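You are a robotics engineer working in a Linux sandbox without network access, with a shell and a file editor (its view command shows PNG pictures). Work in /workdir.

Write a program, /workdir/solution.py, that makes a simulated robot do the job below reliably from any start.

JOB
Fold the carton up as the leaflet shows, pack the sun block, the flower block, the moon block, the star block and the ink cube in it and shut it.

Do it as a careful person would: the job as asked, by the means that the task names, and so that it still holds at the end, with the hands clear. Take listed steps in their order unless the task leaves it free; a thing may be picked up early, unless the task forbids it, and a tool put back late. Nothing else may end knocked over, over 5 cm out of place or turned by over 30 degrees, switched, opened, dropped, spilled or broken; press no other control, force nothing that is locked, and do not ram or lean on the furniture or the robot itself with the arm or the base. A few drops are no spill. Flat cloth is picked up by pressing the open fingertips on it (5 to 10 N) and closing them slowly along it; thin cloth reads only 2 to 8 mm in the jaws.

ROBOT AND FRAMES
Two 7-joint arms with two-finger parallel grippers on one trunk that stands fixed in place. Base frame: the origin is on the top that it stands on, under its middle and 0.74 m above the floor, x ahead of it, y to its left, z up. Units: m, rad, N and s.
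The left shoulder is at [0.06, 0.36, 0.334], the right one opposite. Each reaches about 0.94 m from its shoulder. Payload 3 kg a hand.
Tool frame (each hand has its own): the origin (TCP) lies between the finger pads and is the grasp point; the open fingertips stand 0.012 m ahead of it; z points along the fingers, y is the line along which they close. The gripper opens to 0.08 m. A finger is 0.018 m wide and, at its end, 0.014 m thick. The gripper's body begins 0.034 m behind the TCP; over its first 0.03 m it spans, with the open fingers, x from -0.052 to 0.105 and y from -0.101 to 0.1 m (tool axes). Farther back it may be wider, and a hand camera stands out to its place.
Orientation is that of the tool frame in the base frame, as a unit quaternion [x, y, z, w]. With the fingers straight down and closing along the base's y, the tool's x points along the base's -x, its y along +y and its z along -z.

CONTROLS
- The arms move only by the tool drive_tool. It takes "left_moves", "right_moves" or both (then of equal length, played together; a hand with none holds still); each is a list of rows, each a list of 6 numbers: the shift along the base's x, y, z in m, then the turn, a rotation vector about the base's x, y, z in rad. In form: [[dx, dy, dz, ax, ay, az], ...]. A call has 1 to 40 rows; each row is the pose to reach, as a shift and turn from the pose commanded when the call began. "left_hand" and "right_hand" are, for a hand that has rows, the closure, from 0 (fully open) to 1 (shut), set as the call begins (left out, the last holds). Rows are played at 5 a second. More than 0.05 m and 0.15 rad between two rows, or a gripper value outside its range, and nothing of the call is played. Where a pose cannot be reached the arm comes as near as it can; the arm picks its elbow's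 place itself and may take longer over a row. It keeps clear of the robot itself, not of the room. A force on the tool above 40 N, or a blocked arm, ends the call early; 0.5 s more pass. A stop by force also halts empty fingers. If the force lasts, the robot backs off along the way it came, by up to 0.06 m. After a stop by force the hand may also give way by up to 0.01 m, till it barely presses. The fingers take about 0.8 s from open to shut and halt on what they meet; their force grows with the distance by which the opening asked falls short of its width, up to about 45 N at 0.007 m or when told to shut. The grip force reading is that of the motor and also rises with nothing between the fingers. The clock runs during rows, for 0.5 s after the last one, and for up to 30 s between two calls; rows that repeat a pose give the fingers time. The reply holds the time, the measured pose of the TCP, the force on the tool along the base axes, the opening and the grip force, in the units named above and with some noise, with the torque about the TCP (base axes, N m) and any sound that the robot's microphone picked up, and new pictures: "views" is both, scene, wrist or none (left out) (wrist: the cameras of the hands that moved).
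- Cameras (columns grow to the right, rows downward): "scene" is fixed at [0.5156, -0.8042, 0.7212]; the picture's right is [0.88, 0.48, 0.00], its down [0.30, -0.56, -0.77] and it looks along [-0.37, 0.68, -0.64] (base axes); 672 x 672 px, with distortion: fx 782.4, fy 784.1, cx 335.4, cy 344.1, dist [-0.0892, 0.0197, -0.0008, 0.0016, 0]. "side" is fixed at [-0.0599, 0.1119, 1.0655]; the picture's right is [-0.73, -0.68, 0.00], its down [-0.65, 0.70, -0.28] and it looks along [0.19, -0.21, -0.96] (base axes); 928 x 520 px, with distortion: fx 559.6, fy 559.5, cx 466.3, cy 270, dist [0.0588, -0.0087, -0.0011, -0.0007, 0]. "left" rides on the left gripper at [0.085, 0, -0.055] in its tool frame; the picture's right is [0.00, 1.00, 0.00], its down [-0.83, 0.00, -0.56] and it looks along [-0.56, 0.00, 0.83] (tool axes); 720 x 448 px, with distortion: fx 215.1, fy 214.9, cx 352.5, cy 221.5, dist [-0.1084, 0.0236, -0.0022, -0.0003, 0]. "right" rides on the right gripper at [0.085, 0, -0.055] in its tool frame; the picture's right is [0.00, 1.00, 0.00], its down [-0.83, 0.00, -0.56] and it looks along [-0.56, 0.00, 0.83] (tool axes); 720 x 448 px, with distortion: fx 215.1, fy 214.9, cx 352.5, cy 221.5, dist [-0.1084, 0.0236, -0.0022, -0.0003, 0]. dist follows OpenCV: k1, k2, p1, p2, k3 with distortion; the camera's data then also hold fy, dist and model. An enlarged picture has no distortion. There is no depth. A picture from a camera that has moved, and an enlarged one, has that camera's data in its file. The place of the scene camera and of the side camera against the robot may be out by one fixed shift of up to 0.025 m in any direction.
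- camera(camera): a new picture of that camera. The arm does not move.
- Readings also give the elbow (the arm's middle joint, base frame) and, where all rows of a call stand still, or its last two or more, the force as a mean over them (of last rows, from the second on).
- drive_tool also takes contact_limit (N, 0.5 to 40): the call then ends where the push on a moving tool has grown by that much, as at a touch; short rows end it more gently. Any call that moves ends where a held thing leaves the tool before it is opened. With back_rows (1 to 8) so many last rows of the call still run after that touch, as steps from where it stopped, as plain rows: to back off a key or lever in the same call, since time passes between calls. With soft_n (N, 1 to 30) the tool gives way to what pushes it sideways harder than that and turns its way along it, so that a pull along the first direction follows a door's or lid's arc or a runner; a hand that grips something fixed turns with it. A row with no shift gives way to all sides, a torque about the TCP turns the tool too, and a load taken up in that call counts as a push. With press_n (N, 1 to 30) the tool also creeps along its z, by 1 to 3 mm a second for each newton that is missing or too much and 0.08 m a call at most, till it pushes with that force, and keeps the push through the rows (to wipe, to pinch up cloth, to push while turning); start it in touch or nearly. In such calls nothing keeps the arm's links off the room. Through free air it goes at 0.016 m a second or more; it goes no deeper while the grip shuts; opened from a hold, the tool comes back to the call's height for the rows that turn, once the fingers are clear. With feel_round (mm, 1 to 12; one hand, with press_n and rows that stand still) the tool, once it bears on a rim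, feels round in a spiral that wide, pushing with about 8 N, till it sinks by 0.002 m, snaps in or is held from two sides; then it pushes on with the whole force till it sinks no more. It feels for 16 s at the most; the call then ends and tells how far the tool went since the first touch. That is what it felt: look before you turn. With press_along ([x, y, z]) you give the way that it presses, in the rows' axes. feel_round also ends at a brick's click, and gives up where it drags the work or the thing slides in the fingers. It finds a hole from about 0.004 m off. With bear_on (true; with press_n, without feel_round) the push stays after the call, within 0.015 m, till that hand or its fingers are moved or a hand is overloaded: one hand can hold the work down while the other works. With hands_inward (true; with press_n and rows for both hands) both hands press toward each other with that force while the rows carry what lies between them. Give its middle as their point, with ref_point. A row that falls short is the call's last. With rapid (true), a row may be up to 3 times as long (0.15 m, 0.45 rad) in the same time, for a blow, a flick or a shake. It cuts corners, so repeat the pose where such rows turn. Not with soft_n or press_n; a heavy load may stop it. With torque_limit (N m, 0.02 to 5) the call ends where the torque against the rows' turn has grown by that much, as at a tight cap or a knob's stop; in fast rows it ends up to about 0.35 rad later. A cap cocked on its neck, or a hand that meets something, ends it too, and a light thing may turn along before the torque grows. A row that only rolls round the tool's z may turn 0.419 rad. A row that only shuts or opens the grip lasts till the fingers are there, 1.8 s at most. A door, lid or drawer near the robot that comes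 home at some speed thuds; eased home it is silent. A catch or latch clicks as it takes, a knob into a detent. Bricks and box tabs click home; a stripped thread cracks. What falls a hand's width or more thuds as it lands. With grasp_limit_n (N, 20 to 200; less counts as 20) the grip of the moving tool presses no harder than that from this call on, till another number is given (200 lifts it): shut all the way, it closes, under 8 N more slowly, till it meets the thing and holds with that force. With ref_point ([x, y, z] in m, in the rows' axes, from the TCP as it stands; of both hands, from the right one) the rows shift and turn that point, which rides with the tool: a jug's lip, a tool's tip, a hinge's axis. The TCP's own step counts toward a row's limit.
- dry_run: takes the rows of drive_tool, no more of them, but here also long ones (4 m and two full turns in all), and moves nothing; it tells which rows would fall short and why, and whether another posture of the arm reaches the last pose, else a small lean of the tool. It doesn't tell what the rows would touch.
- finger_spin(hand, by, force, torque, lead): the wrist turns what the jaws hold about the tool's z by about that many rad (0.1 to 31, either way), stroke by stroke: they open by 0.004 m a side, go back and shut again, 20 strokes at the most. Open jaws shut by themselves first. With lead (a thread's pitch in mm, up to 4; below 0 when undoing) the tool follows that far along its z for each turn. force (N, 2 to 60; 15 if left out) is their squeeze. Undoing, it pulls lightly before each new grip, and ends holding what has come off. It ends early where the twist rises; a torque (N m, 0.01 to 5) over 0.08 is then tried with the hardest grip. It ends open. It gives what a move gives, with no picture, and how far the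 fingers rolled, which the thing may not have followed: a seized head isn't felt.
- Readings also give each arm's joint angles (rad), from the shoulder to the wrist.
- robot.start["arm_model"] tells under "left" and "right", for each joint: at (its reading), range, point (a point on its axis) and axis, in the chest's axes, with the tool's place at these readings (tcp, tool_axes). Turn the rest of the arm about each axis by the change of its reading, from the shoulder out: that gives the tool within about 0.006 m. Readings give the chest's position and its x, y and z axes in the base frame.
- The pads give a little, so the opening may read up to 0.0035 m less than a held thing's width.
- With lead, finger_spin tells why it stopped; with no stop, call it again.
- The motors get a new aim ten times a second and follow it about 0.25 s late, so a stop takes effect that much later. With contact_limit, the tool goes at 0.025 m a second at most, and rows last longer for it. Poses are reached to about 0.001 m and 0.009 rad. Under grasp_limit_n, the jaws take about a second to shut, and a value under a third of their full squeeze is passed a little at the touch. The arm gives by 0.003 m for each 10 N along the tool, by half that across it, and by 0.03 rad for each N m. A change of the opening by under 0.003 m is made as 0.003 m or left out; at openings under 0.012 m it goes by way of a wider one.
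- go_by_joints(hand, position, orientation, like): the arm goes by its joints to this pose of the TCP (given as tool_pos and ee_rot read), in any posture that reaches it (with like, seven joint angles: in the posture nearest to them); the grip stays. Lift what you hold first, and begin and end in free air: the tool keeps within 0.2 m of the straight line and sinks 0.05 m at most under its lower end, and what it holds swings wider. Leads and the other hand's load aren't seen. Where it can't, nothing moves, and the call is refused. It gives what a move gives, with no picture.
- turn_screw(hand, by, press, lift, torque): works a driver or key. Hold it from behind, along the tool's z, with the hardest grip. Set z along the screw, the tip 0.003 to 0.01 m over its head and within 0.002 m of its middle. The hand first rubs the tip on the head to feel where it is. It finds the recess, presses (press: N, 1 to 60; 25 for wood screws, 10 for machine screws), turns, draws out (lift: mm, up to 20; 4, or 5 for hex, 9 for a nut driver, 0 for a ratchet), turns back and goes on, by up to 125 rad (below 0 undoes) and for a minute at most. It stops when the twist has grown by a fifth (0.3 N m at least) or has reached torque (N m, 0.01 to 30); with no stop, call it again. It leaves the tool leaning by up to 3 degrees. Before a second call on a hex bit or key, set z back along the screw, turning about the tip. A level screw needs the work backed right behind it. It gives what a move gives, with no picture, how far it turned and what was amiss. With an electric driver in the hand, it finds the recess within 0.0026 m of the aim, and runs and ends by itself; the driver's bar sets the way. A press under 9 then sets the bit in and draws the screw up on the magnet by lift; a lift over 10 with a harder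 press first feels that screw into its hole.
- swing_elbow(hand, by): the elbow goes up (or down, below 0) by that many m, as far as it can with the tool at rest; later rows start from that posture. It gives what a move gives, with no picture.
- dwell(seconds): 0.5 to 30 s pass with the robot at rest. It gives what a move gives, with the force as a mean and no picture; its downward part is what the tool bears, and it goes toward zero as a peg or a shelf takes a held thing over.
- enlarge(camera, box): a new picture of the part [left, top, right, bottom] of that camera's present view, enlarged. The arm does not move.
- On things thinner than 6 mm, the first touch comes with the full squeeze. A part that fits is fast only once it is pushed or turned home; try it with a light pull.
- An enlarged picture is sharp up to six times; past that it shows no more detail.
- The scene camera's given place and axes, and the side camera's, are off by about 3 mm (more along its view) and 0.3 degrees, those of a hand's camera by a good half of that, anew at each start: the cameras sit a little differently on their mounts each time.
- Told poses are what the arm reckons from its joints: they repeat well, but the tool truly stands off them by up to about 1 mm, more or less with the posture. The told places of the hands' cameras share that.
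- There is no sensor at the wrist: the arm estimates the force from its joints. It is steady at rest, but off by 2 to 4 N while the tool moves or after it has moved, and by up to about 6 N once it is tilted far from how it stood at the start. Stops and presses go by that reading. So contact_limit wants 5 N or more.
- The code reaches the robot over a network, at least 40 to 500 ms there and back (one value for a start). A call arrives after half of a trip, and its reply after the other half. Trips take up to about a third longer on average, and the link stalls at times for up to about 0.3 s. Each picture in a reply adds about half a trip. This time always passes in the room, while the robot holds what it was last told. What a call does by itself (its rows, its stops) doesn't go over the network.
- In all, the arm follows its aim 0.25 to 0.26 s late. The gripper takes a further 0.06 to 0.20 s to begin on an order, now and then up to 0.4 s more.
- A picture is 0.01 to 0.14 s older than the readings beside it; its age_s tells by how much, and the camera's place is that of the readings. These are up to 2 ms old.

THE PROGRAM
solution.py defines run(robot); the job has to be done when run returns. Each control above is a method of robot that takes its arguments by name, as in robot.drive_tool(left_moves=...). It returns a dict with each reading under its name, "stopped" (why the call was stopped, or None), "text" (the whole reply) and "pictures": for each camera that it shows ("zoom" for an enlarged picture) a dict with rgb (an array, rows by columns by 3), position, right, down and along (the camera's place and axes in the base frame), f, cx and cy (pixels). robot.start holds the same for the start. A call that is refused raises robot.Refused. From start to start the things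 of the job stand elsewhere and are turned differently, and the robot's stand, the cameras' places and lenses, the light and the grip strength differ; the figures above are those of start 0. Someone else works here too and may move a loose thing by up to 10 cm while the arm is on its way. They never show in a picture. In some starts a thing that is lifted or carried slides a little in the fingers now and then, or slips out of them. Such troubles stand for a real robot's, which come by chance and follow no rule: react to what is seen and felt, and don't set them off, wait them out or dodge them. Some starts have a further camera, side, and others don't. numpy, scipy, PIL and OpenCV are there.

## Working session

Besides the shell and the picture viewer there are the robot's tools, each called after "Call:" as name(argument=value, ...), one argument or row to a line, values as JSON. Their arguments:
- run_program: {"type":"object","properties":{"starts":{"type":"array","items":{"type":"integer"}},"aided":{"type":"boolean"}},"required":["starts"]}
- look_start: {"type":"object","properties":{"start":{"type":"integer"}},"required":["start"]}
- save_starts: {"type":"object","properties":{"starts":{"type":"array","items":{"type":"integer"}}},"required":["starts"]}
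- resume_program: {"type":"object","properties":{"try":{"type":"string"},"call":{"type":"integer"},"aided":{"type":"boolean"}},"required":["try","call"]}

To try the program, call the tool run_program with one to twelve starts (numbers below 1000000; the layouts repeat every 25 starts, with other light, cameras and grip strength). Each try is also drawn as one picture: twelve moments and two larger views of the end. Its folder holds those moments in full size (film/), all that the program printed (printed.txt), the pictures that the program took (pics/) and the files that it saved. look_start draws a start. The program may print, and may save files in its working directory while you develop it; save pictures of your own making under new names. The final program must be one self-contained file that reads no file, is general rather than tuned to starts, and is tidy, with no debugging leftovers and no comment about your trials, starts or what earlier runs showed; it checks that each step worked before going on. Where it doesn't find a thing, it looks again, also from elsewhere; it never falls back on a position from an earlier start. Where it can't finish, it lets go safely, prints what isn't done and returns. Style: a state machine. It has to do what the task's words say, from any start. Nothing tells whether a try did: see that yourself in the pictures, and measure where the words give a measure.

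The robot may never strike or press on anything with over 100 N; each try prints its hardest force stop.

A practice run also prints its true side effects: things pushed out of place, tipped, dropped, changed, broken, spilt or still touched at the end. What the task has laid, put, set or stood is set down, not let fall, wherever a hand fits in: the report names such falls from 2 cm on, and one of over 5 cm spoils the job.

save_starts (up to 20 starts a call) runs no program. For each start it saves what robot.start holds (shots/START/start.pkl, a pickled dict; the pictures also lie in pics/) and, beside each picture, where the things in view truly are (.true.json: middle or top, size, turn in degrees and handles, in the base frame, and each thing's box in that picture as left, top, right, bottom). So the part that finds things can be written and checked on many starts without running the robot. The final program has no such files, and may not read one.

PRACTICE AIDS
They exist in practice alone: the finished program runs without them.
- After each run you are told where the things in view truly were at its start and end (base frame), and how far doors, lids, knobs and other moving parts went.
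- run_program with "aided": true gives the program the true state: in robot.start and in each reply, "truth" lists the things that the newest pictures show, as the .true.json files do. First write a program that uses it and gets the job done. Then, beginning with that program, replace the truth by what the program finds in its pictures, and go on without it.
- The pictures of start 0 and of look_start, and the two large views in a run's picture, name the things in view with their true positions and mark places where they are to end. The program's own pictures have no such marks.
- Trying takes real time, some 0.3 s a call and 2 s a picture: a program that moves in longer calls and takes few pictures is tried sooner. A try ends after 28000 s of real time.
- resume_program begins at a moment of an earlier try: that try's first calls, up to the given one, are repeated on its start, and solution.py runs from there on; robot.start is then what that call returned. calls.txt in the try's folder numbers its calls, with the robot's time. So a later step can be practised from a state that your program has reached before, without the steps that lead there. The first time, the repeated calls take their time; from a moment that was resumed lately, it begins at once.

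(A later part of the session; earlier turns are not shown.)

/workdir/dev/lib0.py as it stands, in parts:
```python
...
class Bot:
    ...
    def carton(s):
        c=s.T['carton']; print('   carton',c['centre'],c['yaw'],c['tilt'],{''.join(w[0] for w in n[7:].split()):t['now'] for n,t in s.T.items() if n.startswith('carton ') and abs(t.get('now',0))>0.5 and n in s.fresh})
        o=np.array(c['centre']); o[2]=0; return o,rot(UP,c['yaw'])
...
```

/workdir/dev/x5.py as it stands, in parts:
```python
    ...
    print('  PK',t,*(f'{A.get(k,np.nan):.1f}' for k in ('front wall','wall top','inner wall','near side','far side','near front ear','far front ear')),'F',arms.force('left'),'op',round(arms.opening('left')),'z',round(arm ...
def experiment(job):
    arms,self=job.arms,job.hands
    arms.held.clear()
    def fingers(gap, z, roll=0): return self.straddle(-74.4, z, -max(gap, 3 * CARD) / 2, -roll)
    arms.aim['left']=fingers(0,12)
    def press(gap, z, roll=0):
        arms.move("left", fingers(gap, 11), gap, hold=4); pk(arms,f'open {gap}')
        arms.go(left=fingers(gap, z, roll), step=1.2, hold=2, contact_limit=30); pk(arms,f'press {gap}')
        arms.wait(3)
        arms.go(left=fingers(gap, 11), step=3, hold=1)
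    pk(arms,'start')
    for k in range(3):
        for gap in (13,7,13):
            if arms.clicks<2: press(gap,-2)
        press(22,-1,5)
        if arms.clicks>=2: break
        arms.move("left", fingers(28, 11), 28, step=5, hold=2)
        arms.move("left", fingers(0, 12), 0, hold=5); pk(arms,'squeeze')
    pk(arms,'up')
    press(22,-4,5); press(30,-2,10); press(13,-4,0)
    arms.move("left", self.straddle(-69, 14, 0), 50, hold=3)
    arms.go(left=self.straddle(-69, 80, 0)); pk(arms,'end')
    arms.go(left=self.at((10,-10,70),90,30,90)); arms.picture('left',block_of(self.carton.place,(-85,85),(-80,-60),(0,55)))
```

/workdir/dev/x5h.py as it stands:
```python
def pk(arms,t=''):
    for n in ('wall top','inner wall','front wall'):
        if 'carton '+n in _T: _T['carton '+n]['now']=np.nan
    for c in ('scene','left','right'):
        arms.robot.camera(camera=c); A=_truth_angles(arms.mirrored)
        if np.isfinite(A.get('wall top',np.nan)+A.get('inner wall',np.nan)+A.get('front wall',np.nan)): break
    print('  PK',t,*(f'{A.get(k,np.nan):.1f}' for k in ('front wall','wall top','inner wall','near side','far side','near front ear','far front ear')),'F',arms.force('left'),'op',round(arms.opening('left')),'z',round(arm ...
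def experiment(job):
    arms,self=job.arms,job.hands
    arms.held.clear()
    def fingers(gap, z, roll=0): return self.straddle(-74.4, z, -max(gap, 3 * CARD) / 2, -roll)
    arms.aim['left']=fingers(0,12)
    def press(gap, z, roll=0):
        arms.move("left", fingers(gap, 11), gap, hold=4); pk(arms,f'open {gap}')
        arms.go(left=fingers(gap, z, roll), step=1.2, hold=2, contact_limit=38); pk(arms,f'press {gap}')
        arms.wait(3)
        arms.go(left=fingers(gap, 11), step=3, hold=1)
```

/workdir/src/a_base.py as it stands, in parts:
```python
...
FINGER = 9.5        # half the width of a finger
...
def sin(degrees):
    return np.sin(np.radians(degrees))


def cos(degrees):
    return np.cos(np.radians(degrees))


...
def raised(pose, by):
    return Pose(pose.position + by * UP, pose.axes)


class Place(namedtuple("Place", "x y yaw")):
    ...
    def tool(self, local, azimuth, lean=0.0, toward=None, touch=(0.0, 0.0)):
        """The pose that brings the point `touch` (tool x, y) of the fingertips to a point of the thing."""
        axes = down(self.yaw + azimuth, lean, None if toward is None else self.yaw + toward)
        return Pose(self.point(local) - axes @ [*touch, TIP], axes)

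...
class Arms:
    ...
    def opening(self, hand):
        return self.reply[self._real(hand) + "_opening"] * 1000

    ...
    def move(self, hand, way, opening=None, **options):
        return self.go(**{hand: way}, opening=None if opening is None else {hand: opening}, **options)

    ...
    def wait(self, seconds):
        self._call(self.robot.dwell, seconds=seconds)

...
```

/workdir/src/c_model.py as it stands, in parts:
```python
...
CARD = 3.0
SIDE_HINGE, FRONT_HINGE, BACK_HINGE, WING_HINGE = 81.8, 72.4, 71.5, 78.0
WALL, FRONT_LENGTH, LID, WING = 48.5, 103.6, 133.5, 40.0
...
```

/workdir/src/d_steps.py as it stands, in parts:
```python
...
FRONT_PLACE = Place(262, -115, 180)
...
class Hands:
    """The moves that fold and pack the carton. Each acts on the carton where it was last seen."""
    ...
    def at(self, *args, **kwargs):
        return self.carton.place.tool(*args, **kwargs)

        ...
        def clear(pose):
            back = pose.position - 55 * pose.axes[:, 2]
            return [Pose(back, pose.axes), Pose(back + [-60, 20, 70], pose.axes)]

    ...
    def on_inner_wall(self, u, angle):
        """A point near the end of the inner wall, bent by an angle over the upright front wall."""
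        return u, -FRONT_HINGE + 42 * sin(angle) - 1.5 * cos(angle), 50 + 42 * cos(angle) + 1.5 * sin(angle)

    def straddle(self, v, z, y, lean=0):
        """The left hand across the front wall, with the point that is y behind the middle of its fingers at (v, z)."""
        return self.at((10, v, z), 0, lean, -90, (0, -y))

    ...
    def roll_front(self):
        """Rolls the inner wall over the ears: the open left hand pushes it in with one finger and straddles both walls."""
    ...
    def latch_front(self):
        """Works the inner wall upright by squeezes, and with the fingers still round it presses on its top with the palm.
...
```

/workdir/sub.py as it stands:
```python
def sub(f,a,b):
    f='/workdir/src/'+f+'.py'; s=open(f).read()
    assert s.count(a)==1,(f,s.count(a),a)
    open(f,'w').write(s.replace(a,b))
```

```bash
cd /workdir; python3 - <<'E'
s=open('dev/x5.py').read()
pk=s[:s.index('def experiment')]
open('dev/x7h.py','w').write(pk+'''def setup(job):
    arms,self=job.arms,job.hands
    def under(angle, bite, lean):
        return self.at((-55, -FRONT_HINGE - FRONT_LENGTH * cos(angle) - 1.5 * sin(angle) + 12 * sin(lean) + bite,
                        1.5 + FRONT_LENGTH * sin(angle) - 12 * cos(lean)), -90, lean, -90, (-FINGER, 0))
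    def grip(z): return FRONT_PLACE.tool((-SIDE_HINGE,44,z),90,25,90)
    arms.go(left=[under(*point) for point in ((25, 3, 15), (32, 3, 15), (40, 3, 15), (50, 2, 12), (60, 2, 8),
                                              (70, 1, 5), (75, 1, 4), (80, 1, 3), (85, 1, 3), (90, 0, 3))], step=4, hold=1)
    pk(arms,'upright')
    return under,grip
def finish(job,under,grip):
    arms,self=job.arms,job.hands
    arms.go(left=[under(angle, -3, 10) for angle in (80, 65, 50)], step=12)
    arms.go(left=raised(under(50, -20, 10), 30), right=grip(31.5)); pk(arms,'sprung')
    self.carton.angle.update({"front wall": 50, "wall top": 30, "inner wall": 30})
    go=arms.go
    def g(*a,**k):
        r=go(*a,**k); pk(arms,''); return r
    arms.go=g; n=[0]; wait=arms.wait
    def w(t):
        n[0]+=1
        if n[0]>7: raise SystemExit
        wait(t)
    arms.wait=w
    self.roll_front(); self.latch_front()
''')
open('dev/x7.py','w').write(open('dev/x7h.py').read()+'''def experiment(job):
    arms,self=job.arms,job.hands
    under,grip=setup(job)
    def creasing(angle): return self.at(self.on_inner_wall(-45, angle), -90, 3 + angle / 6, -90, (-FINGER, 0))
    for a in ((5,15,30),(45,),(60,),(75,),(90,)):
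        arms.go(left=[creasing(x) for x in a], step=5, hold=1); pk(arms,a)
    arms.wait(5)
    arms.go(left=[creasing(angle) for angle in (70, 50, 30, 10)],step=12)
    finish(job,under,grip)
''')
E
./mx 108_start501 169 dev/x7.py
```

```text
ok
```

Call:
resume_program(
  try="108_start501",
  call=169,
  aided=true,
)

```text
start 501: the program ran to its end; ended at 488 s after 56 calls; force stops 0; side effects: order tray was pushed out of place; picture: runs/111_start501/film.png
truly, at the start (base frame, m): carton middle [0.144, 0.151, 0.002], turned -4.0 degrees; sun block middle [0.251, -0.142, 0.014], turned 88.0 degrees; carton inside top [0.144, 0.153, 0.003], turned -4.0 degrees; flower block middle [0.19, -0.14, 0.014], turned 88.0 degrees; moon block middle [0.068, -0.134, 0.014], turned 88.0 degrees; star block middle [0.007, -0.132, 0.014], turned 88.0 degrees; ink cube middle [0.129, -0.137, 0.014], turned 88.0 degrees; desk fan speed dial middle [0.65, -0.705, 0.107], turned to 0.0 degrees (shut 0.0, open 120.0); desk fan middle [0.65, -0.775, 0.26], turned 180.0 degrees
truly, at the end (base frame, m): carton middle [0.261, 0.116, 0.002], turned 0.0 degrees; sun block middle [0.315, -0.212, 0.014], turned 90.0 degrees; carton inside top [0.261, 0.117, 0.003], turned 0.0 degrees; flower block middle [0.254, -0.212, 0.014], turned 90.0 degrees; moon block middle [0.132, -0.212, 0.014], turned 90.0 degrees; star block middle [0.071, -0.212, 0.014], turned 90.0 degrees; ink cube middle [0.193, -0.211, 0.014], turned 90.0 degrees; carton wall top middle [0.262, 0.047, 0.051], turned to 88.0 degrees (shut 90.0, open 0.0); carton inner wall middle [0.262, 0.051, 0.027], turned to 91.2 degrees (shut 90.0, open 0.0); carton front wall middle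 [0.262, 0.044, 0.026], turned to 89.4 degrees (shut 90.0, open 0.0); carton left front ear middle [0.209, 0.047, 0.026], turned to 89.6 degrees (shut 90.0, open 0.0); carton right front ear middle [0.314, 0.047, 0.026], turned to 89.6 degrees (shut 90.0, open 0.0); carton right back ear middle [0.316, 0.187, 0.026], turned to 83.8 degrees (shut 90.0, open 0.0); carton left side middle [0.18, 0.116, 0.026], turned to 89.1 degrees (shut 90.0, open 0.0); carton right side middle [0.343, 0.116, 0.026], turned to 89.1 degrees (shut 90.0, open 0.0); carton right lid wing middle [0.357, 0.306, 0.002], turned to -0.0 degrees (shut 90.0, open 0.0)
truly, parts that move: desk fan speed dial turns from 0 (shut) to 120 (open) degrees: 0 at the start, 0 to 0 on the way, 0 at the end; carton right front ear turns from 90 (shut) to 0 (open) degrees: -0 at the start, -1.9 to 140.9 on the way, 89.6 at the end; carton inner wall turns from 90 (shut) to 0 (open) degrees: 0 at the start, 0 to 106.8 on the way, 91.2 at the end; carton wall top turns from 90 (shut) to 0 (open) degrees: -0 at the start, -0.3 to 91.8 on the way, 88 at the end; carton front wall turns from 90 (shut) to 0 (open) degrees: -0 at the start, -0 to 90.6 on the way, 89.4 at the end; carton right side turns from 90 (shut) to 0 (open) degrees: -0 at the start, -0 to 135.9 on the way, 89.1 at the end; carton right lid wing turns from 90 (shut) to 0 (open) degrees: 0 at the start, 0 to 0 on the way, -0 at the end; carton lid flap turns from 90 (shut) to 0 (open) degrees: 0 at the start, 0 to 0 on the way, 0 at the end
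```

```bash
cd /workdir; sed -n '/=== live/,$p' $(ls -d runs/*start501|tail -1)/log.txt | grep "PK\|click\|Trace\|Error\|STOP" | cut -c1-100
```

```text
  PK upright 80.7 10.8 6.5 nan 92.0 89.7 89.4 F [-0.3  2.8 -1.1] op 0 z 105.6 0 [ 261. -117.  180.]
  PK (5, 15, 30) 90.5 15.2 9.8 nan 92.0 91.9 90.0 F [-0.6  3.3  1.2] op 0 z 99.5 0 [ 262. -117.  180
  PK (45,) 90.6 27.6 13.1 nan 92.0 93.7 90.0 F [-1.4  4.1  3. ] op 0 z 93.1 0 [ 262. -117.  180.]
  PK (60,) 90.6 43.2 13.0 nan 92.0 96.6 90.1 F [-2.7  1.7  4.2] op 0 z 84.9 0 [ 262. -117.  180.]
  PK (75,) 90.6 44.6 28.8 nan 92.0 96.6 90.1 F [-2.3  1.5  6.7] op 0 z 74.8 0 [ 262. -117.  180.]
  PK (90,) 90.6 56.1 52.2 84.7 92.0 95.0 90.1 F [-3.7  2.   8.7] op 0 z 63.8 0 [ 262. -117.  180.]
  PK sprung 51.7 31.9 27.0 85.2 90.9 89.9 88.0 F [-1.3  1.3 -0.7] op 0 z 110.6 0 [ 262. -115.  180.]
  PK  51.6 31.9 27.0 85.2 90.7 89.8 87.9 F [-1.8  1.3 -0.3] op 46 z 94.2 0 [ 262. -116.  180.]
  PK  74.2 44.3 35.7 80.1 90.0 89.8 88.7 F [ 1.5 -0.3  3. ] op 46 z 67.3 0 [ 262. -116.  180.]
  PK  90.5 67.9 52.2 86.8 89.7 94.1 90.0 F [ 0.3 -0.3  3.9] op 46 z 39.8 0 [ 262. -116.  180.]
  PK  90.0 68.9 52.2 86.8 88.3 93.5 89.6 F [-0.5 -0.9  3.5] op 46 z 39.4 0 [ 262. -116.  180.]
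  PK  89.9 69.3 51.9 86.9 88.3 93.4 89.6 F [-0.4  0.1  3.6] op 46 z 39.3 0 [ 262. -116.  180.]
  PK  87.4 78.2 59.8 87.9 87.9 89.4 89.4 F [-0.7 -0.1  2.2] op 34 z 38.9 0 [ 262. -117.  180.]
  PK  87.9 85.8 62.5 89.0 89.0 89.5 89.5 F [-0.3 -0.9  2. ] op 28 z 34.8 0 [ 262. -116.  180.]
  PK  88.8 91.8 69.3 89.3 89.3 89.6 89.6 F [-0.1  0.9  0.7] op 21 z 30.7 0 [ 262. -115.  180.]
  PK  89.5 90.4 63.5 89.2 89.2 90.6 90.2 F [-0.2  1.5  2.2] op 28 z 24.9 0 [ 262. -114.  180.]
  PK  89.8 73.4 106.8 88.5 88.5 89.6 89.6 F [-1.6  1.4  4.7] op 9 z 25.7 0 [ 262. -114.  180.]
  PK  89.6 74.4 104.5 88.5 88.5 89.6 89.6 F [-1.2  0.8  0.4] op 13 z 24.5 0 [ 262. -114.  180.]
#210 drive r=252,48,18 F=-2,-5,19 op=14 heard: click, click
  PK  89.9 82.6 96.5 88.8 88.8 89.9 89.9 F [-1.6  4.7 18.6] op 14 z 18.0 2 [ 262. -115.  180.]
  PK  89.4 85.2 93.9 89.0 89.0 89.6 89.6 F [-0.4  1.2 -1. ] op 13 z 24.1 2 [ 262. -115.  180.]
  PK  89.4 85.2 93.9 89.0 89.0 89.6 89.6 F [-0.5  1.5 -1.3] op 22 z 23.7 2 [ 262. -115.  180.]
  PK  90.6 87.0 92.1 89.1 89.1 90.8 90.8 F [-2.6  5.7 17.3] op 22 z 16.9 2 [ 262. -116.  180.]
  PK  89.4 88.0 91.2 89.1 89.1 89.6 89.6 F [-0.4  0.8 -1. ] op 22 z 24.6 2 [ 261. -116.  180.]
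  PK  89.4 88.0 91.2 89.1 89.1 89.6 89.6 F [-1.   0.1  0. ] op 50 z 26.8 2 [ 261. -116.  180.]
  PK  89.4 88.0 91.2 89.1 89.1 89.6 89.6 F [-1.5 -0.2 -1.2] op 50 z 93.1 2 [ 261. -116.  180.]
```

```bash
cd /workdir; python3 - <<'E'
h=open('dev/x7h.py').read().replace("    pk(arms,'upright')\n","")
h=h.replace("r=go(*a,**k); pk(arms,''); return r","r=go(*a,**k); m[0]+=1\n        if m[0]>4: pk(arms,m[0])\n        return r").replace("    go=arms.go\n","    go=arms.go; m=[0]\n").replace("n[0]>7","n[0]>1")
open('dev/x7h.py','w').write(h)
open('dev/x7.py','w').write(h+'''def experiment(job):
    arms,self=job.arms,job.hands
    under,grip=setup(job)
    def creasing(angle): return self.at(self.on_inner_wall(-45, angle), -90, 3 + angle / 6, -90, (-FINGER, 0))
    arms.go(left=[creasing(angle) for angle in (5, 15, 30, 45, 60, 75, 90)], step=5, hold=1); pk(arms,'creased')
    arms.wait(4)
    arms.go(left=[creasing(angle) for angle in (70, 50, 30, 10)],step=12)
    finish(job,under,grip)
''')
E
./mx 108_start501 169 dev/x7.py
```

```text
ok
```

Call:
resume_program(
  try="108_start501",
  call=169,
  aided=true,
)

```text
start 501: the program ran to its end; ended at 476 s after 37 calls; force stops 0; side effects: order tray was pushed out of place; gift box front is still touched; gift box inner is still touched; picture: runs/112_start501/film.png
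truly, at the start (base frame, m): carton middle [0.144, 0.151, 0.002], turned -4.0 degrees; sun block middle [0.251, -0.142, 0.014], turned 88.0 degrees; carton inside top [0.144, 0.153, 0.003], turned -4.0 degrees; flower block middle [0.19, -0.14, 0.014], turned 88.0 degrees; moon block middle [0.068, -0.134, 0.014], turned 88.0 degrees; star block middle [0.007, -0.132, 0.014], turned 88.0 degrees; ink cube middle [0.129, -0.137, 0.014], turned 88.0 degrees; desk fan speed dial middle [0.65, -0.705, 0.107], turned to 0.0 degrees (shut 0.0, open 120.0); desk fan middle [0.65, -0.775, 0.26], turned 180.0 degrees
truly, at the end (base frame, m): carton middle [0.262, 0.115, 0.002], turned 0.0 degrees; sun block middle [0.315, -0.212, 0.014], turned 90.0 degrees; carton inside top [0.262, 0.116, 0.003], turned 0.0 degrees; flower block middle [0.254, -0.212, 0.014], turned 90.0 degrees; moon block middle [0.132, -0.212, 0.014], turned 90.0 degrees; star block middle [0.071, -0.212, 0.014], turned 90.0 degrees; ink cube middle [0.193, -0.211, 0.014], turned 90.0 degrees; carton front wall middle [0.262, 0.043, 0.026], turned to 90.2 degrees (shut 90.0, open 0.0); carton inner wall middle [0.262, 0.049, 0.029], turned to 113.5 degrees (shut 90.0, open 0.0); carton wall top middle [0.262, 0.046, 0.052], turned to 66.4 degrees (shut 90.0, open 0.0); carton left front ear middle [0.209, 0.046, 0.027], turned to 89.8 degrees (shut 90.0, open 0.0); carton right front ear middle [0.315, 0.046, 0.027], turned to 89.8 degrees (shut 90.0, open 0.0); carton left side middle [0.18, 0.115, 0.026], turned to 88.2 degrees (shut 90.0, open 0.0); carton right back ear middle [0.317, 0.186, 0.027], turned to 84.0 degrees (shut 90.0, open 0.0); carton right side middle [0.344, 0.114, 0.026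], turned to 88.2 degrees (shut 90.0, open 0.0); carton right lid wing middle [0.358, 0.305, 0.002], turned to -0.0 degrees (shut 90.0, open 0.0)
truly, parts that move: desk fan speed dial turns from 0 (shut) to 120 (open) degrees: 0 at the start, 0 to 0 on the way, 0 at the end; carton right back ear turns from 90 (shut) to 0 (open) degrees: 84.7 at the start, 84 to 84.7 on the way, 84 at the end; carton right side turns from 90 (shut) to 0 (open) degrees: 91.4 at the start, 85.6 to 92 on the way, 88.2 at the end; carton inner wall turns from 90 (shut) to 0 (open) degrees: 8.9 at the start, 7 to 121.5 on the way, 113.5 at the end; carton wall top turns from 90 (shut) to 0 (open) degrees: 9.6 at the start, 9.6 to 70.4 on the way, 66.4 at the end; carton back wall turns from 90 (shut) to 0 (open) degrees: -0 at the start, -0 to 0.1 on the way, 0 at the end; carton front wall turns from 90 (shut) to 0 (open) degrees: 6.4 at the start, 6.4 to 90.6 on the way, 90.2 at the end; carton right front ear turns from 90 (shut) to 0 (open) degrees: 83.1 at the start, 83.1 to 90.1 on the way, 89.8 at the end
```

```bash
cd /workdir; sed -n '/=== live/,$p' $(ls -d runs/*start501|tail -1)/log.txt | grep "PK\|click\|Trace\|Error\|STOP" | cut -c1-90
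```

```text
  PK creased 90.6 50.9 59.8 84.2 92.0 94.6 90.1 F [-1.7  2.8  8.3] op 0 z 63.8 0 [ 262. -1
  PK sprung 48.6 27.8 32.4 84.5 90.9 89.9 87.9 F [-0.7  0.4 -1.3] op 0 z 110.2 0 [ 262. -1
  PK 5 89.7 52.6 70.3 85.0 87.5 92.8 89.6 F [-0.7  0.3  3.7] op 46 z 39.1 0 [ 262. -116.  
  PK 6 88.0 52.0 85.4 85.6 85.6 89.8 89.8 F [-1.3  0.1  0.4] op 35 z 38.8 0 [ 262. -116.  
  PK 7 88.3 51.7 96.6 86.3 86.3 89.4 89.4 F [-0.7 -0.7  2.8] op 28 z 35.4 0 [ 262. -116.  
  PK 8 89.1 51.0 108.3 87.0 87.0 89.5 89.5 F [-0.7  0.7  0.3] op 22 z 30.6 0 [ 262. -115. 
  PK 9 89.1 47.2 108.6 86.6 86.6 89.5 89.5 F [0.1 1.9 0.1] op 27 z 23.8 0 [ 262. -115.  18
  PK 10 90.6 57.8 121.5 87.6 87.6 90.0 90.0 F [-0.4  0.7 -0.9] op 9 z 25.0 0 [ 262. -114. 
  PK 11 90.4 52.4 120.5 87.6 87.6 89.9 89.9 F [0.  1.  1.7] op 13 z 24.6 0 [ 262. -114.  1
  PK 12 90.1 64.3 109.1 88.1 88.1 89.7 89.7 F [-5.1  7.  26.6] op 14 z 19.6 0 [ 262. -114.
#200 drive r=252,47,23 F=-1,-1,-2 op=13 STOP stopped in row 6 (right hand): the held thing
  PK 13 89.7 66.2 108.6 88.1 88.1 89.6 89.6 F [-0.7  0.6 -2.2] op 13 z 24.5 0 [ 262. -114.
  PK 14 90.2 66.4 113.5 88.2 88.2 89.7 89.7 F [-0.7  0.1 -1.7] op 9 z 24.2 0 [ 262. -114. 
  PK 15 90.2 66.4 113.5 88.2 88.2 89.8 89.8 F [-2.5  6.2 22.5] op 9 z 19.9 0 [ 262. -115. 
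```

```bash
cd /workdir; python3 - <<'E'
h=open('dev/x7h.py').read()
open('dev/x7.py','w').write(h+'''def experiment(job):
    arms,self=job.arms,job.hands
    under,grip=setup(job)
    def creasing(angle):
        r=np.interp(angle,[45,90],[42,31])
        return self.at((-45, -FRONT_HINGE + r * sin(angle) - 1.5 * cos(angle), 50 + r * cos(angle) + 1.5 * sin(angle)), -90, 3 + angle / 6, -90, (-FINGER, 0))
    arms.go(left=[creasing(angle) for angle in (5, 15, 30, 45, 60, 75, 90)], step=5, hold=1); pk(arms,'creased')
    arms.wait(4)
    arms.go(left=[creasing(angle) for angle in (70, 50, 30, 10)],step=12)
    finish(job,under,grip)
''')
E
./mx 108_start501 169 dev/x7.py
```

```text
ok
```

Call:
resume_program(
  try="108_start501",
  call=169,
  aided=true,
)

```text
start 501: the program ran to its end; ended at 444 s after 12 calls; force stops 1, the hardest at 46 N; side effects: order tray was pushed out of place; gift box front is still touched; gift box roll is still touched; gift box inner is still touched; gift box right side is still touched; picture: runs/113_start501/film.png
truly, at the start (base frame, m): carton middle [0.144, 0.151, 0.002], turned -4.0 degrees; sun block middle [0.251, -0.142, 0.014], turned 88.0 degrees; carton inside top [0.144, 0.153, 0.003], turned -4.0 degrees; flower block middle [0.19, -0.14, 0.014], turned 88.0 degrees; moon block middle [0.068, -0.134, 0.014], turned 88.0 degrees; star block middle [0.007, -0.132, 0.014], turned 88.0 degrees; ink cube middle [0.129, -0.137, 0.014], turned 88.0 degrees; desk fan speed dial middle [0.65, -0.705, 0.107], turned to 0.0 degrees (shut 0.0, open 120.0); desk fan middle [0.65, -0.775, 0.26], turned 180.0 degrees
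truly, at the end (base frame, m): carton middle [0.262, 0.116, 0.002], turned 0.0 degrees; sun block middle [0.315, -0.212, 0.014], turned 90.0 degrees; flower block middle [0.254, -0.212, 0.014], turned 90.0 degrees; moon block middle [0.132, -0.212, 0.014], turned 90.0 degrees; star block middle [0.071, -0.212, 0.014], turned 90.0 degrees; ink cube middle [0.193, -0.211, 0.014], turned 90.0 degrees; carton inner wall middle [0.262, 0.069, 0.056], turned to 13.5 degrees (shut 90.0, open 0.0); carton wall top middle [0.262, 0.042, 0.051], turned to 76.5 degrees (shut 90.0, open 0.0); carton right back ear middle [0.316, 0.187, 0.026], turned to 84.6 degrees (shut 90.0, open 0.0); carton front wall middle [0.262, 0.042, 0.026], turned to 82.8 degrees (shut 90.0, open 0.0); carton right side middle [0.343, 0.116, 0.026], turned to 89.7 degrees (shut 90.0, open 0.0); carton left front ear middle [0.207, 0.051, 0.028], turned to 95.0 degrees (shut 90.0, open 0.0); carton right front ear middle [0.314, 0.048, 0.026], turned to 89.2 degrees (shut 90.0, open 0.0); carton left side middle [0.178, 0.116, 0.026], turned to 85.2 degrees (shut 90.0, open 0.0); carton back wall middle [0.262, 0.213, 0.002], turned to -0.0 degrees (shut 90.0, open 0.0); carton left back ear middle [0.206, 0.184, 0.028], turned to 90.3 degrees (shut 90.0, open 0.0)
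truly, parts that move: desk fan speed dial turns from 0 (shut) to 120 (open) degrees: 0 at the start, 0 to 0 on the way, 0 at the end; carton right back ear turns from 90 (shut) to 0 (open) degrees: 84.7 at the start, 84.6 to 84.7 on the way, 84.6 at the end; carton right side turns from 90 (shut) to 0 (open) degrees: 91.4 at the start, 89.7 to 92 on the way, 89.7 at the end; carton inner wall turns from 90 (shut) to 0 (open) degrees: 8.9 at the start, 6.8 to 20.1 on the way, 13.5 at the end; carton wall top turns from 90 (shut) to 0 (open) degrees: 9.6 at the start, 9.6 to 89.2 on the way, 76.5 at the end; carton back wall turns from 90 (shut) to 0 (open) degrees: -0 at the start, -0 to 0.1 on the way, -0 at the end; carton front wall turns from 90 (shut) to 0 (open) degrees: 6.4 at the start, 6.4 to 82.8 on the way, 82.8 at the end; carton right front ear turns from 90 (shut) to 0 (open) degrees: 83.1 at the start, 83.1 to 89.4 on the way, 89.2 at the end
```

```bash
cd /workdir; sed -n '/=== live/,$p' $(ls -d runs/*start501|tail -1)/log.txt | grep "PK\|click\|Trace\|Error\|STOP" | cut -c1-90
```

```text
  PK creased 82.3 84.7 20.1 88.3 91.8 88.9 89.4 F [ 0.1 -0.6 11.7] op 0 z 65.1 0 [ 262. -1
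  PK sprung 45.2 49.5 8.2 89.4 90.6 88.7 87.4 F [-1.1  0.4 -1.1] op 0 z 109.9 0 [ 261. -11
#181 drive r=253,58,66 F=-2,-3,6 op=46 STOP stopped in row 13 (right hand): the force on t
Traceback (most recent call last):
Traceback (most recent call last):
```

```bash
cd /workdir; sed -i 's/\[42,31\]/[42,36]/' dev/x7.py; ./mx 108_start501 169 dev/x7.py
```

```text
ok
```

Call:
resume_program(
  try="108_start501",
  call=169,
  aided=true,
)

```text
start 501: the program ran to its end; ended at 444 s after 12 calls; force stops 1, the hardest at 43 N; side effects: order tray was pushed out of place; gift box front is still touched; gift box inner is still touched; gift box right side is still touched; picture: runs/114_start501/film.png
truly, at the start (base frame, m): carton middle [0.144, 0.151, 0.002], turned -4.0 degrees; sun block middle [0.251, -0.142, 0.014], turned 88.0 degrees; carton inside top [0.144, 0.153, 0.003], turned -4.0 degrees; flower block middle [0.19, -0.14, 0.014], turned 88.0 degrees; moon block middle [0.068, -0.134, 0.014], turned 88.0 degrees; star block middle [0.007, -0.132, 0.014], turned 88.0 degrees; ink cube middle [0.129, -0.137, 0.014], turned 88.0 degrees; desk fan speed dial middle [0.65, -0.705, 0.107], turned to 0.0 degrees (shut 0.0, open 120.0); desk fan middle [0.65, -0.775, 0.26], turned 180.0 degrees
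truly, at the end (base frame, m): carton middle [0.262, 0.116, 0.002], turned 0.0 degrees; sun block middle [0.315, -0.212, 0.014], turned 90.0 degrees; flower block middle [0.254, -0.212, 0.014], turned 90.0 degrees; moon block middle [0.132, -0.212, 0.014], turned 90.0 degrees; star block middle [0.071, -0.212, 0.014], turned 90.0 degrees; ink cube middle [0.193, -0.211, 0.014], turned 90.0 degrees; carton inner wall middle [0.262, 0.069, 0.055], turned to 13.7 degrees (shut 90.0, open 0.0); carton wall top middle [0.262, 0.042, 0.051], turned to 76.6 degrees (shut 90.0, open 0.0); carton right back ear middle [0.316, 0.187, 0.026], turned to 84.6 degrees (shut 90.0, open 0.0); carton front wall middle [0.262, 0.042, 0.026], turned to 82.9 degrees (shut 90.0, open 0.0); carton right side middle [0.344, 0.116, 0.026], turned to 89.8 degrees (shut 90.0, open 0.0); carton left front ear middle [0.208, 0.051, 0.028], turned to 95.3 degrees (shut 90.0, open 0.0); carton right front ear middle [0.315, 0.048, 0.026], turned to 89.2 degrees (shut 90.0, open 0.0); carton left side middle [0.179, 0.116, 0.026], turned to 85.2 degrees (shut 90.0, open 0.0); carton back wall middle [0.262, 0.213, 0.002], turned to -0.0 degrees (shut 90.0, open 0.0); carton left back ear middle [0.206, 0.184, 0.028], turned to 90.3 degrees (shut 90.0, open 0.0)
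truly, parts that move: desk fan speed dial turns from 0 (shut) to 120 (open) degrees: 0 at the start, 0 to 0 on the way, 0 at the end; carton right back ear turns from 90 (shut) to 0 (open) degrees: 84.7 at the start, 84.6 to 84.7 on the way, 84.6 at the end; carton right side turns from 90 (shut) to 0 (open) degrees: 91.4 at the start, 89.8 to 92 on the way, 89.8 at the end; carton inner wall turns from 90 (shut) to 0 (open) degrees: 8.9 at the start, 6.9 to 20.1 on the way, 13.7 at the end; carton wall top turns from 90 (shut) to 0 (open) degrees: 9.6 at the start, 9.6 to 89.4 on the way, 76.6 at the end; carton back wall turns from 90 (shut) to 0 (open) degrees: -0 at the start, -0 to 0.1 on the way, -0 at the end; carton front wall turns from 90 (shut) to 0 (open) degrees: 6.4 at the start, 6.4 to 85.5 on the way, 82.9 at the end; carton right front ear turns from 90 (shut) to 0 (open) degrees: 83.1 at the start, 83.1 to 89.5 on the way, 89.2 at the end
```

```bash
cd /workdir; sed -n '/=== live/,$p' $(ls -d runs/*start501|tail -1)/log.txt | grep "PK\|click\|Trace\|Error\|STOP" | cut -c1-90
```

```text
  PK creased 85.5 86.4 20.1 88.9 91.6 90.8 89.5 F [-2.5 -0.6  7.3] op 0 z 63.3 0 [ 262. -1
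  PK sprung 43.9 49.9 8.2 89.4 91.0 88.1 87.8 F [-1.1  0.1 -1.5] op 0 z 110.1 0 [ 262. -11
#181 drive r=253,59,66 F=-1,-2,6 op=46 STOP stopped in row 13 (right hand): the force on t
Traceback (most recent call last):
Traceback (most recent call last):
```

```bash
cd /workdir; python3 - <<'E'
h=open('dev/x7h.py').read()
open('dev/x7.py','w').write(h+'''def latch_front(self):
    def fingers(gap, z, roll=0):
        return self.straddle(-74.4, z, -max(gap, 3 * CARD) / 2, -roll)
    def press(gap, z, roll=0):
        arms.move("left", fingers(gap, 11), gap, hold=4)
        arms.go(left=fingers(gap, z, roll), step=1.2, hold=2, contact_limit=30)
        arms.wait(3)
        arms.go(left=fingers(gap, 11), step=3, hold=1)
    arms = self.arms
    arms.move("left", fingers(36, 25), 36, step=5, hold=2)
    arms.move("left", fingers(36, 11), 36, step=5, hold=2)
    arms.go(left=fingers(36, -3), step=1.2, hold=2, contact_limit=30)
    arms.robot.dwell(seconds=3)
    arms.go(left=fingers(36, 15), step=3, hold=1)
    for gap, z in ((28, 15), (22, 15)):
        arms.move("left", fingers(gap, z), gap, step=5, hold=2)
    for _ in range(14):
        arms.move("left", fingers(28, 11), 28, step=5, hold=2)
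        arms.move("left", fingers(0, 12), 0, hold=5)
        if arms.opening("left") > 11:
            continue
        for gap in (13, 7, 13):
            if arms.clicks < 2:
                press(gap, -2)
        press(22, -1, 5)
        if arms.clicks >= 2:
            break
Hands.latch_front=latch_front
def experiment(job):
    arms,self=job.arms,job.hands
    under,grip=setup(job)
    def creasing(angle): return self.at(self.on_inner_wall(-45, angle), -90, 3 + angle / 6, -90, (-FINGER, 0))
    arms.go(left=[creasing(angle) for angle in (5, 15, 30, 45, 60, 75, 90)], step=5, hold=1); pk(arms,'creased')
    arms.wait(4)
    arms.go(left=[creasing(angle) for angle in (70, 50, 30, 10)],step=12)
    finish(job,under,grip)
''')
E
./mx 108_start501 169 dev/x7.py
```

```text
ok
```

Call:
resume_program(
  try="108_start501",
  call=169,
  aided=true,
)

```text
start 501: the program ran to its end; ended at 483 s after 43 calls; force stops 0; side effects: order tray was pushed out of place; gift box front is still touched; gift box inner is still touched; gift box roll is still touched; picture: runs/115_start501/film.png
truly, at the start (base frame, m): carton middle [0.144, 0.151, 0.002], turned -4.0 degrees; sun block middle [0.251, -0.142, 0.014], turned 88.0 degrees; carton inside top [0.144, 0.153, 0.003], turned -4.0 degrees; flower block middle [0.19, -0.14, 0.014], turned 88.0 degrees; moon block middle [0.068, -0.134, 0.014], turned 88.0 degrees; star block middle [0.007, -0.132, 0.014], turned 88.0 degrees; ink cube middle [0.129, -0.137, 0.014], turned 88.0 degrees; desk fan speed dial middle [0.65, -0.705, 0.107], turned to 0.0 degrees (shut 0.0, open 120.0); desk fan middle [0.65, -0.775, 0.26], turned 180.0 degrees
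truly, at the end (base frame, m): carton middle [0.261, 0.114, 0.002], turned 0.0 degrees; sun block middle [0.315, -0.212, 0.014], turned 90.0 degrees; carton inside top [0.261, 0.116, 0.003], turned 0.0 degrees; flower block middle [0.254, -0.212, 0.014], turned 90.0 degrees; moon block middle [0.132, -0.212, 0.014], turned 90.0 degrees; star block middle [0.071, -0.212, 0.014], turned 90.0 degrees; ink cube middle [0.193, -0.211, 0.014], turned 90.0 degrees; carton front wall middle [0.26, 0.043, 0.026], turned to 90.5 degrees (shut 90.0, open 0.0); carton inner wall middle [0.26, 0.049, 0.03], turned to 118.8 degrees (shut 90.0, open 0.0); carton wall top middle [0.26, 0.046, 0.052], turned to 60.7 degrees (shut 90.0, open 0.0); carton left front ear middle [0.207, 0.046, 0.027], turned to 90.0 degrees (shut 90.0, open 0.0); carton right front ear middle [0.314, 0.046, 0.027], turned to 90.0 degrees (shut 90.0, open 0.0); carton left side middle [0.178, 0.115, 0.026], turned to 88.0 degrees (shut 90.0, open 0.0); carton right back ear middle [0.316, 0.185, 0.027], turned to 84.0 degrees (shut 90.0, open 0.0); carton right side middle [0.343, 0.114, 0.026], turned to 88.0 degrees (shut 90.0, open 0.0); carton right lid wing middle [0.357, 0.304, 0.002], turned to -0.0 degrees (shut 90.0, open 0.0)
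truly, parts that move: desk fan speed dial turns from 0 (shut) to 120 (open) degrees: 0 at the start, 0 to 0 on the way, 0 at the end; carton right back ear turns from 90 (shut) to 0 (open) degrees: 84.7 at the start, 84 to 84.7 on the way, 84 at the end; carton right side turns from 90 (shut) to 0 (open) degrees: 91.4 at the start, 85.3 to 92 on the way, 88 at the end; carton inner wall turns from 90 (shut) to 0 (open) degrees: 8.9 at the start, 6.9 to 122.3 on the way, 118.8 at the end; carton wall top turns from 90 (shut) to 0 (open) degrees: 9.6 at the start, 9.6 to 60.7 on the way, 60.7 at the end; carton back wall turns from 90 (shut) to 0 (open) degrees: -0 at the start, -0 to 0.1 on the way, 0 at the end; carton front wall turns from 90 (shut) to 0 (open) degrees: 6.4 at the start, 6.4 to 90.6 on the way, 90.5 at the end; carton right front ear turns from 90 (shut) to 0 (open) degrees: 83.1 at the start, 83.1 to 90.1 on the way, 90 at the end
```

```bash
cd /workdir; sed -n '/=== live/,$p' $(ls -d runs/*start501|tail -1)/log.txt | grep "PK\|click\|Trace\|Error\|STOP" | cut -c1-90
```

```text
  PK creased 90.6 49.4 60.8 84.0 92.0 94.6 90.1 F [-1.5  4.   8.1] op 0 z 64.1 0 [ 262. -1
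  PK sprung 51.2 26.7 33.0 84.2 90.9 89.9 88.0 F [-1.1  0.6 -1.5] op 0 z 110.0 0 [ 261. -1
  PK 5 89.7 48.5 73.5 84.5 87.3 92.7 89.6 F [0.8 0.5 3.5] op 46 z 39.8 0 [ 261. -116.  180
  PK 6 88.1 47.7 91.3 85.3 85.3 89.5 89.5 F [-1.   0.3  2.9] op 34 z 38.7 0 [ 261. -117.  
  PK 7 88.3 43.6 99.5 85.5 85.5 89.4 89.4 F [-0.2  0.4  0.1] op 36 z 23.6 0 [ 261. -115.  
#189 drive r=252,59,21 F=-1,-2,3 op=35 STOP stopped in row 13 (right hand): the force on t
  PK 8 88.2 47.5 96.4 85.7 85.7 89.4 89.4 F [-1.4  1.5  2.6] op 35 z 21.4 0 [ 261. -116.  
  PK 9 88.1 45.8 97.2 85.7 85.7 89.4 89.4 F [-1.1  0.2 -1.9] op 36 z 27.5 0 [ 261. -115.  
  PK 10 89.0 44.9 108.6 86.3 86.3 89.5 89.5 F [-1.9 -0.3 -0.6] op 29 z 27.9 0 [ 261. -116.
  PK 11 89.6 48.2 115.5 87.1 87.1 89.6 89.6 F [-2.2  0.5 -0.5] op 23 z 27.7 0 [ 260. -117.
  PK 12 89.0 39.8 113.3 87.1 87.1 89.5 89.5 F [-0.7  1.8  0.1] op 28 z 23.8 0 [ 260. -114.
  PK 13 90.6 57.1 122.2 87.6 87.6 90.0 90.0 F [-0.1  0.9 -1.8] op 8 z 24.3 0 [ 261. -115. 
  PK 14 90.4 52.8 120.2 87.7 87.7 89.9 89.9 F [ 0.3  1.1 -2. ] op 13 z 24.1 0 [ 261. -114.
#204 drive r=252,47,20 F=-1,-2,3 op=13 STOP stopped in row 13 (right hand): the force on t
  PK 15 90.0 60.1 114.4 87.9 87.9 89.6 89.6 F [-1.   2.1  2.7] op 13 z 20.3 0 [ 261. -115.
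  PK 16 90.0 59.6 114.8 87.9 87.9 89.6 89.6 F [-0.7  0.2 -2. ] op 13 z 23.2 0 [ 260. -114.
  PK 17 90.5 60.1 119.4 87.9 87.9 90.0 90.0 F [-0.8  0.8 -0.2] op 9 z 23.0 0 [ 260. -114. 
#211 drive r=252,46,20 F=-2,-2,3 op=9 STOP stopped in row 13 (right hand): the force on th
  PK 18 90.5 60.7 118.8 88.0 88.0 90.0 90.0 F [-1.6  1.7  2.7] op 9 z 20.1 0 [ 261. -114. 
```

```bash
cd /workdir; python3 - <<'E'
head=open('dev/x5h.py').read()
open('dev/x6.py','w').write(head+'''    def crease():
        arms.move("left", fingers(22, 11), 22, hold=4)
        arms.go(left=fingers(22, 5), step=3)
        arms.move("left", fingers(30, -4), 30, step=1.2, hold=2, contact_limit=36); pk(arms,'creased')
        arms.wait(5)
        arms.go(left=fingers(30, 11), step=3, hold=1); pk(arms,'up')
    for k in range(3):
        crease()
        arms.move("left", fingers(0, 12), 0, hold=5); pk(arms,'squeeze')
        for gap in (13,7,13):
            if arms.clicks<2: press(gap,-2)
        if arms.clicks>=2: break
    press(22,-1,5); pk(arms,'up')
    crease()
''')
E
./mx 108_start501 185 dev/x6.py
```

```text
ok
```

Call:
resume_program(
  try="108_start501",
  call=185,
  aided=true,
)

```text
start 501: the program ran to its end; ended at 528 s after 41 calls; force stops 0; side effects: order tray was pushed out of place; picture: runs/116_start501/film.png
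truly, at the start (base frame, m): carton middle [0.144, 0.151, 0.002], turned -4.0 degrees; sun block middle [0.251, -0.142, 0.014], turned 88.0 degrees; carton inside top [0.144, 0.153, 0.003], turned -4.0 degrees; flower block middle [0.19, -0.14, 0.014], turned 88.0 degrees; moon block middle [0.068, -0.134, 0.014], turned 88.0 degrees; star block middle [0.007, -0.132, 0.014], turned 88.0 degrees; ink cube middle [0.129, -0.137, 0.014], turned 88.0 degrees; desk fan speed dial middle [0.65, -0.705, 0.107], turned to 0.0 degrees (shut 0.0, open 120.0); desk fan middle [0.65, -0.775, 0.26], turned 180.0 degrees
truly, at the end (base frame, m): carton middle [0.263, 0.119, 0.002], turned 0.0 degrees; sun block middle [0.315, -0.212, 0.014], turned 90.0 degrees; carton inside top [0.263, 0.121, 0.003], turned 0.0 degrees; flower block middle [0.254, -0.212, 0.014], turned 90.0 degrees; moon block middle [0.132, -0.212, 0.014], turned 90.0 degrees; star block middle [0.071, -0.212, 0.014], turned 90.0 degrees; ink cube middle [0.193, -0.211, 0.014], turned 90.0 degrees; carton inner wall middle [0.263, 0.054, 0.027], turned to 92.3 degrees (shut 90.0, open 0.0); carton front wall middle [0.263, 0.047, 0.026], turned to 89.4 degrees (shut 90.0, open 0.0); carton wall top middle [0.263, 0.051, 0.051], turned to 86.8 degrees (shut 90.0, open 0.0); carton left front ear middle [0.211, 0.051, 0.026], turned to 89.6 degrees (shut 90.0, open 0.0); carton left side middle [0.182, 0.119, 0.026], turned to 89.2 degrees (shut 90.0, open 0.0); carton right back ear middle [0.318, 0.19, 0.026], turned to 83.7 degrees (shut 90.0, open 0.0); carton right side middle [0.345, 0.119, 0.026], turned to 89.2 degrees (shut 90.0, open 0.0); carton left back ear middle [0.209, 0.188, 0.026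], turned to 89.4 degrees (shut 90.0, open 0.0); carton right lid wing middle [0.359, 0.309, 0.002], turned to -0.0 degrees (shut 90.0, open 0.0)
truly, parts that move: desk fan speed dial turns from 0 (shut) to 120 (open) degrees: 0 at the start, 0 to 0 on the way, 0 at the end; carton front wall turns from 90 (shut) to 0 (open) degrees: 90.6 at the start, 87.9 to 90.7 on the way, 89.4 at the end; carton inner wall turns from 90 (shut) to 0 (open) degrees: 121.5 at the start, 70.4 to 121.5 on the way, 92.3 at the end; carton wall top turns from 90 (shut) to 0 (open) degrees: 57.8 at the start, 49.6 to 89 on the way, 86.8 at the end; carton left front ear turns from 90 (shut) to 0 (open) degrees: 90 at the start, 89.4 to 92.1 on the way, 89.6 at the end; carton right front ear turns from 90 (shut) to 0 (open) degrees: 90 at the start, 89.4 to 91.9 on the way, 89.6 at the end; carton left side turns from 90 (shut) to 0 (open) degrees: 87.6 at the start, 87.2 to 89.2 on the way, 89.2 at the end; carton right back ear turns from 90 (shut) to 0 (open) degrees: 84.1 at the start, 83.7 to 84.1 on the way, 83.7 at the end
```

```bash
cd /workdir; sed -n '/=== live/,$p' $(ls -d runs/*start501|tail -1)/log.txt | grep "PK\|click\|Trace\|Error\|STOP" | cut -c1-100
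```

```text
  PK creased 90.7 84.0 70.7 88.8 88.8 92.1 91.9 F [-4.3  9.5 24. ] op 30 z 17.7 0 [ 263. -114.  180.
  PK up 87.9 64.8 89.2 87.8 87.8 89.4 89.4 F [-0.7  1.6 -0.9] op 30 z 24.6 0 [ 262. -115.  180.]
  PK squeeze 90.0 71.3 108.9 88.4 88.4 89.6 89.6 F [-0.5 -0.4 -0.7] op 9 z 25.1 0 [ 263. -114.  180.
  PK open 13 89.5 69.1 105.4 88.2 88.2 89.6 89.6 F [-1.   0.3  0.3] op 13 z 24.3 0 [ 263. -114.  180
  PK press 13 89.4 71.1 103.6 88.3 88.3 89.6 89.6 F [-1.6  5.7 23.3] op 14 z 19.1 0 [ 263. -115.  18
  PK open 7 89.9 72.9 107.3 88.5 88.5 89.6 89.6 F [-1.   0.6 -1.4] op 9 z 24.2 0 [ 262. -114.  180.]
  PK press 7 89.9 74.3 106.0 88.5 88.5 89.6 89.6 F [-4.8  6.9 22.7] op 9 z 18.9 0 [ 262. -115.  180.
  PK open 13 89.6 75.4 103.5 88.5 88.6 89.6 89.6 F [-1.4  0.7 -1.2] op 13 z 23.9 0 [ 263. -114.  180
#209 drive r=253,48,18 F=-4,-5,21 op=14 heard: click, click
  PK press 13 89.9 81.7 97.5 88.8 88.8 89.9 89.6 F [-3.8  4.9 20.9] op 14 z 18.0 2 [ 263. -114.  180
  PK open 22 89.4 84.6 94.5 89.0 89.0 89.6 89.6 F [-0.9  0.9 -1.2] op 22 z 24.1 2 [ 263. -115.  180.
  PK press 22 90.6 85.5 94.1 89.0 89.0 90.7 89.6 F [-3.2  5.9 16.4] op 22 z 17.2 2 [ 263. -116.  180
  PK up 89.4 87.1 92.0 89.1 89.1 89.6 89.6 F [-0.8  0.7 -0.7] op 22 z 23.9 2 [ 263. -116.  180.]
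  PK creased 90.6 87.7 92.2 89.2 89.2 90.2 89.6 F [-3.9  8.2 22. ] op 30 z 17.2 2 [ 263. -118.  180.
  PK up 89.4 86.8 92.3 89.2 89.2 89.6 89.6 F [ 0.2  1.2 -0.9] op 30 z 24.4 2 [ 263. -119.  180.]
```

```bash
cd /workdir; python3 - <<'E'
from sub import sub
sub('d_steps','''        With the fingers close to the wall the palm drives the tabs into their slots; with them apart it rolls the top flat.
        """
        def fingers(gap, z, roll=0):
            return self.straddle(-74.4, z, -max(gap, 3 * CARD) / 2, -roll)

        def press(gap, z, roll=0):
            arms.move("left", fingers(gap, 11), gap, hold=4)
            arms.go(left=fingers(gap, z, roll), step=1.2, hold=2, contact_limit=30)
            arms.wait(3)
            arms.go(left=fingers(gap, 11), step=3, hold=1)
''','''        With the fingers close to the wall the palm drives the tabs into their slots; as they part it rolls the top flat.
        """
        def fingers(gap, z):
            return self.straddle(-74.4, z, -max(gap, 3 * CARD) / 2)

        def press(gap, z, seconds, parting=0):
            arms.move("left", [fingers(gap, 11)] * 5 + [fingers(gap, 7)], gap)
            arms.move("left", fingers(gap + parting, z), gap + parting, step=1.2, hold=2, contact_limit=34)
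            arms.wait(seconds)
            arms.go(left=fingers(gap + parting, 11), step=3, hold=1)
''')
sub('d_steps','''                    press(gap, -2)
            press(22, -1, 5)
''','''                    press(gap, -2, 3)
            press(22, -4, 5, parting=8)
''')
sub('d_steps','SPOTS = ((-28, -36), (28, -36), (-28, 0), (28, 0), (0, 36), (-28, 38), (28, 38))','SPOTS = ((0, 36), (-28, 0), (28, 0), (-28, -36), (28, -36), (-28, 38), (28, 38))')
sub('d_steps','''    """A spot on the floor of the box with room for a block and the fingers."""''','''    """A spot on the floor of the box with room for a block and the fingers; the box is filled from the back."""''')
E
grep -n "def latch_front" -A36 src/d_steps.py
```

```text
317:    def latch_front(self):
318-        """Works the inner wall upright by squeezes, and with the fingers still round it presses on its top with the palm.
319-
320-        With the fingers close to the wall the palm drives the tabs into their slots; as they part it rolls the top flat.
321-        """
322-        def fingers(gap, z):
323-            return self.straddle(-74.4, z, -max(gap, 3 * CARD) / 2)
324-
325-        def press(gap, z, seconds, parting=0):
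326-            arms.move("left", [fingers(gap, 11)] * 5 + [fingers(gap, 7)], gap)
327-            arms.move("left", fingers(gap + parting, z), gap + parting, step=1.2, hold=2, contact_limit=34)
328-            arms.wait(seconds)
329-            arms.go(left=fingers(gap + parting, 11), step=3, hold=1)
330-
331-        arms = self.arms
332-        for gap, z in ((36, 25), (28, 21), (22, 17)):
333-            arms.move("left", fingers(gap, z), gap, step=5, hold=2)
334-        for _ in range(14):
335-            arms.move("left", fingers(28, 11), 28, step=5, hold=2)
336-            arms.move("left", fingers(0, 12), 0, hold=5)
337-            if arms.opening("left") > 11:
338-                continue
339-            for gap in (13, 7, 13):
340-                if arms.clicks < 2:
341-                    press(gap, -2, 3)
342-            press(22, -4, 5, parting=8)
343-            if arms.clicks >= 2:
344-                break
345-        arms.move("left", self.straddle(-69, 14, 0), 50, hold=3)
346-        arms.go(left=self.straddle(-69, 80, 0))
347-
348-    # -- back wall and lid flap
349-
350-    def fold_back(self):
351-        """Creases the back wall by rocking the box back onto it, while the lid lies on the table."""
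352-        arms = self.arms
353-        grip = self.take_wall(-33, 33, 270, 31, "rock")
```

```bash
cd /workdir; python3 - <<'E'
from sub import sub
sub('d_steps','''            arms.move("left", [fingers(gap, 11)] * 5 + [fingers(gap, 7)], gap)
''','''            arms.move("left", fingers(gap, 11), gap, hold=4)
''')
s=open('dev/x5.py').read()
pk=s[:s.index('def experiment')]
open('dev/x6.py','w').write(pk+'''def experiment(job):
    arms,self=job.arms,job.hands
    arms.held.clear(); arms.aim['left']=self.straddle(-74.4,12,-4.5)
    wait=arms.wait; go=arms.go; n=[0]
    def w(t): pk(arms,t); wait(t)
    def g(*a,**k):
        n[0]+=1
        return True if n[0]<6 else go(*a,**k)
    arms.wait=w; arms.go=g
    self.latch_front(); pk(arms,'end')
''')
E
./mk; cp solution.py /tmp/new.py; cp bak/src_108/d_steps.py /tmp/d_old.py
# replay needs no change: the tape ends before the changed calls
./mx 108_start501 185 dev/x6.py
```

```text
ok None
ok
```

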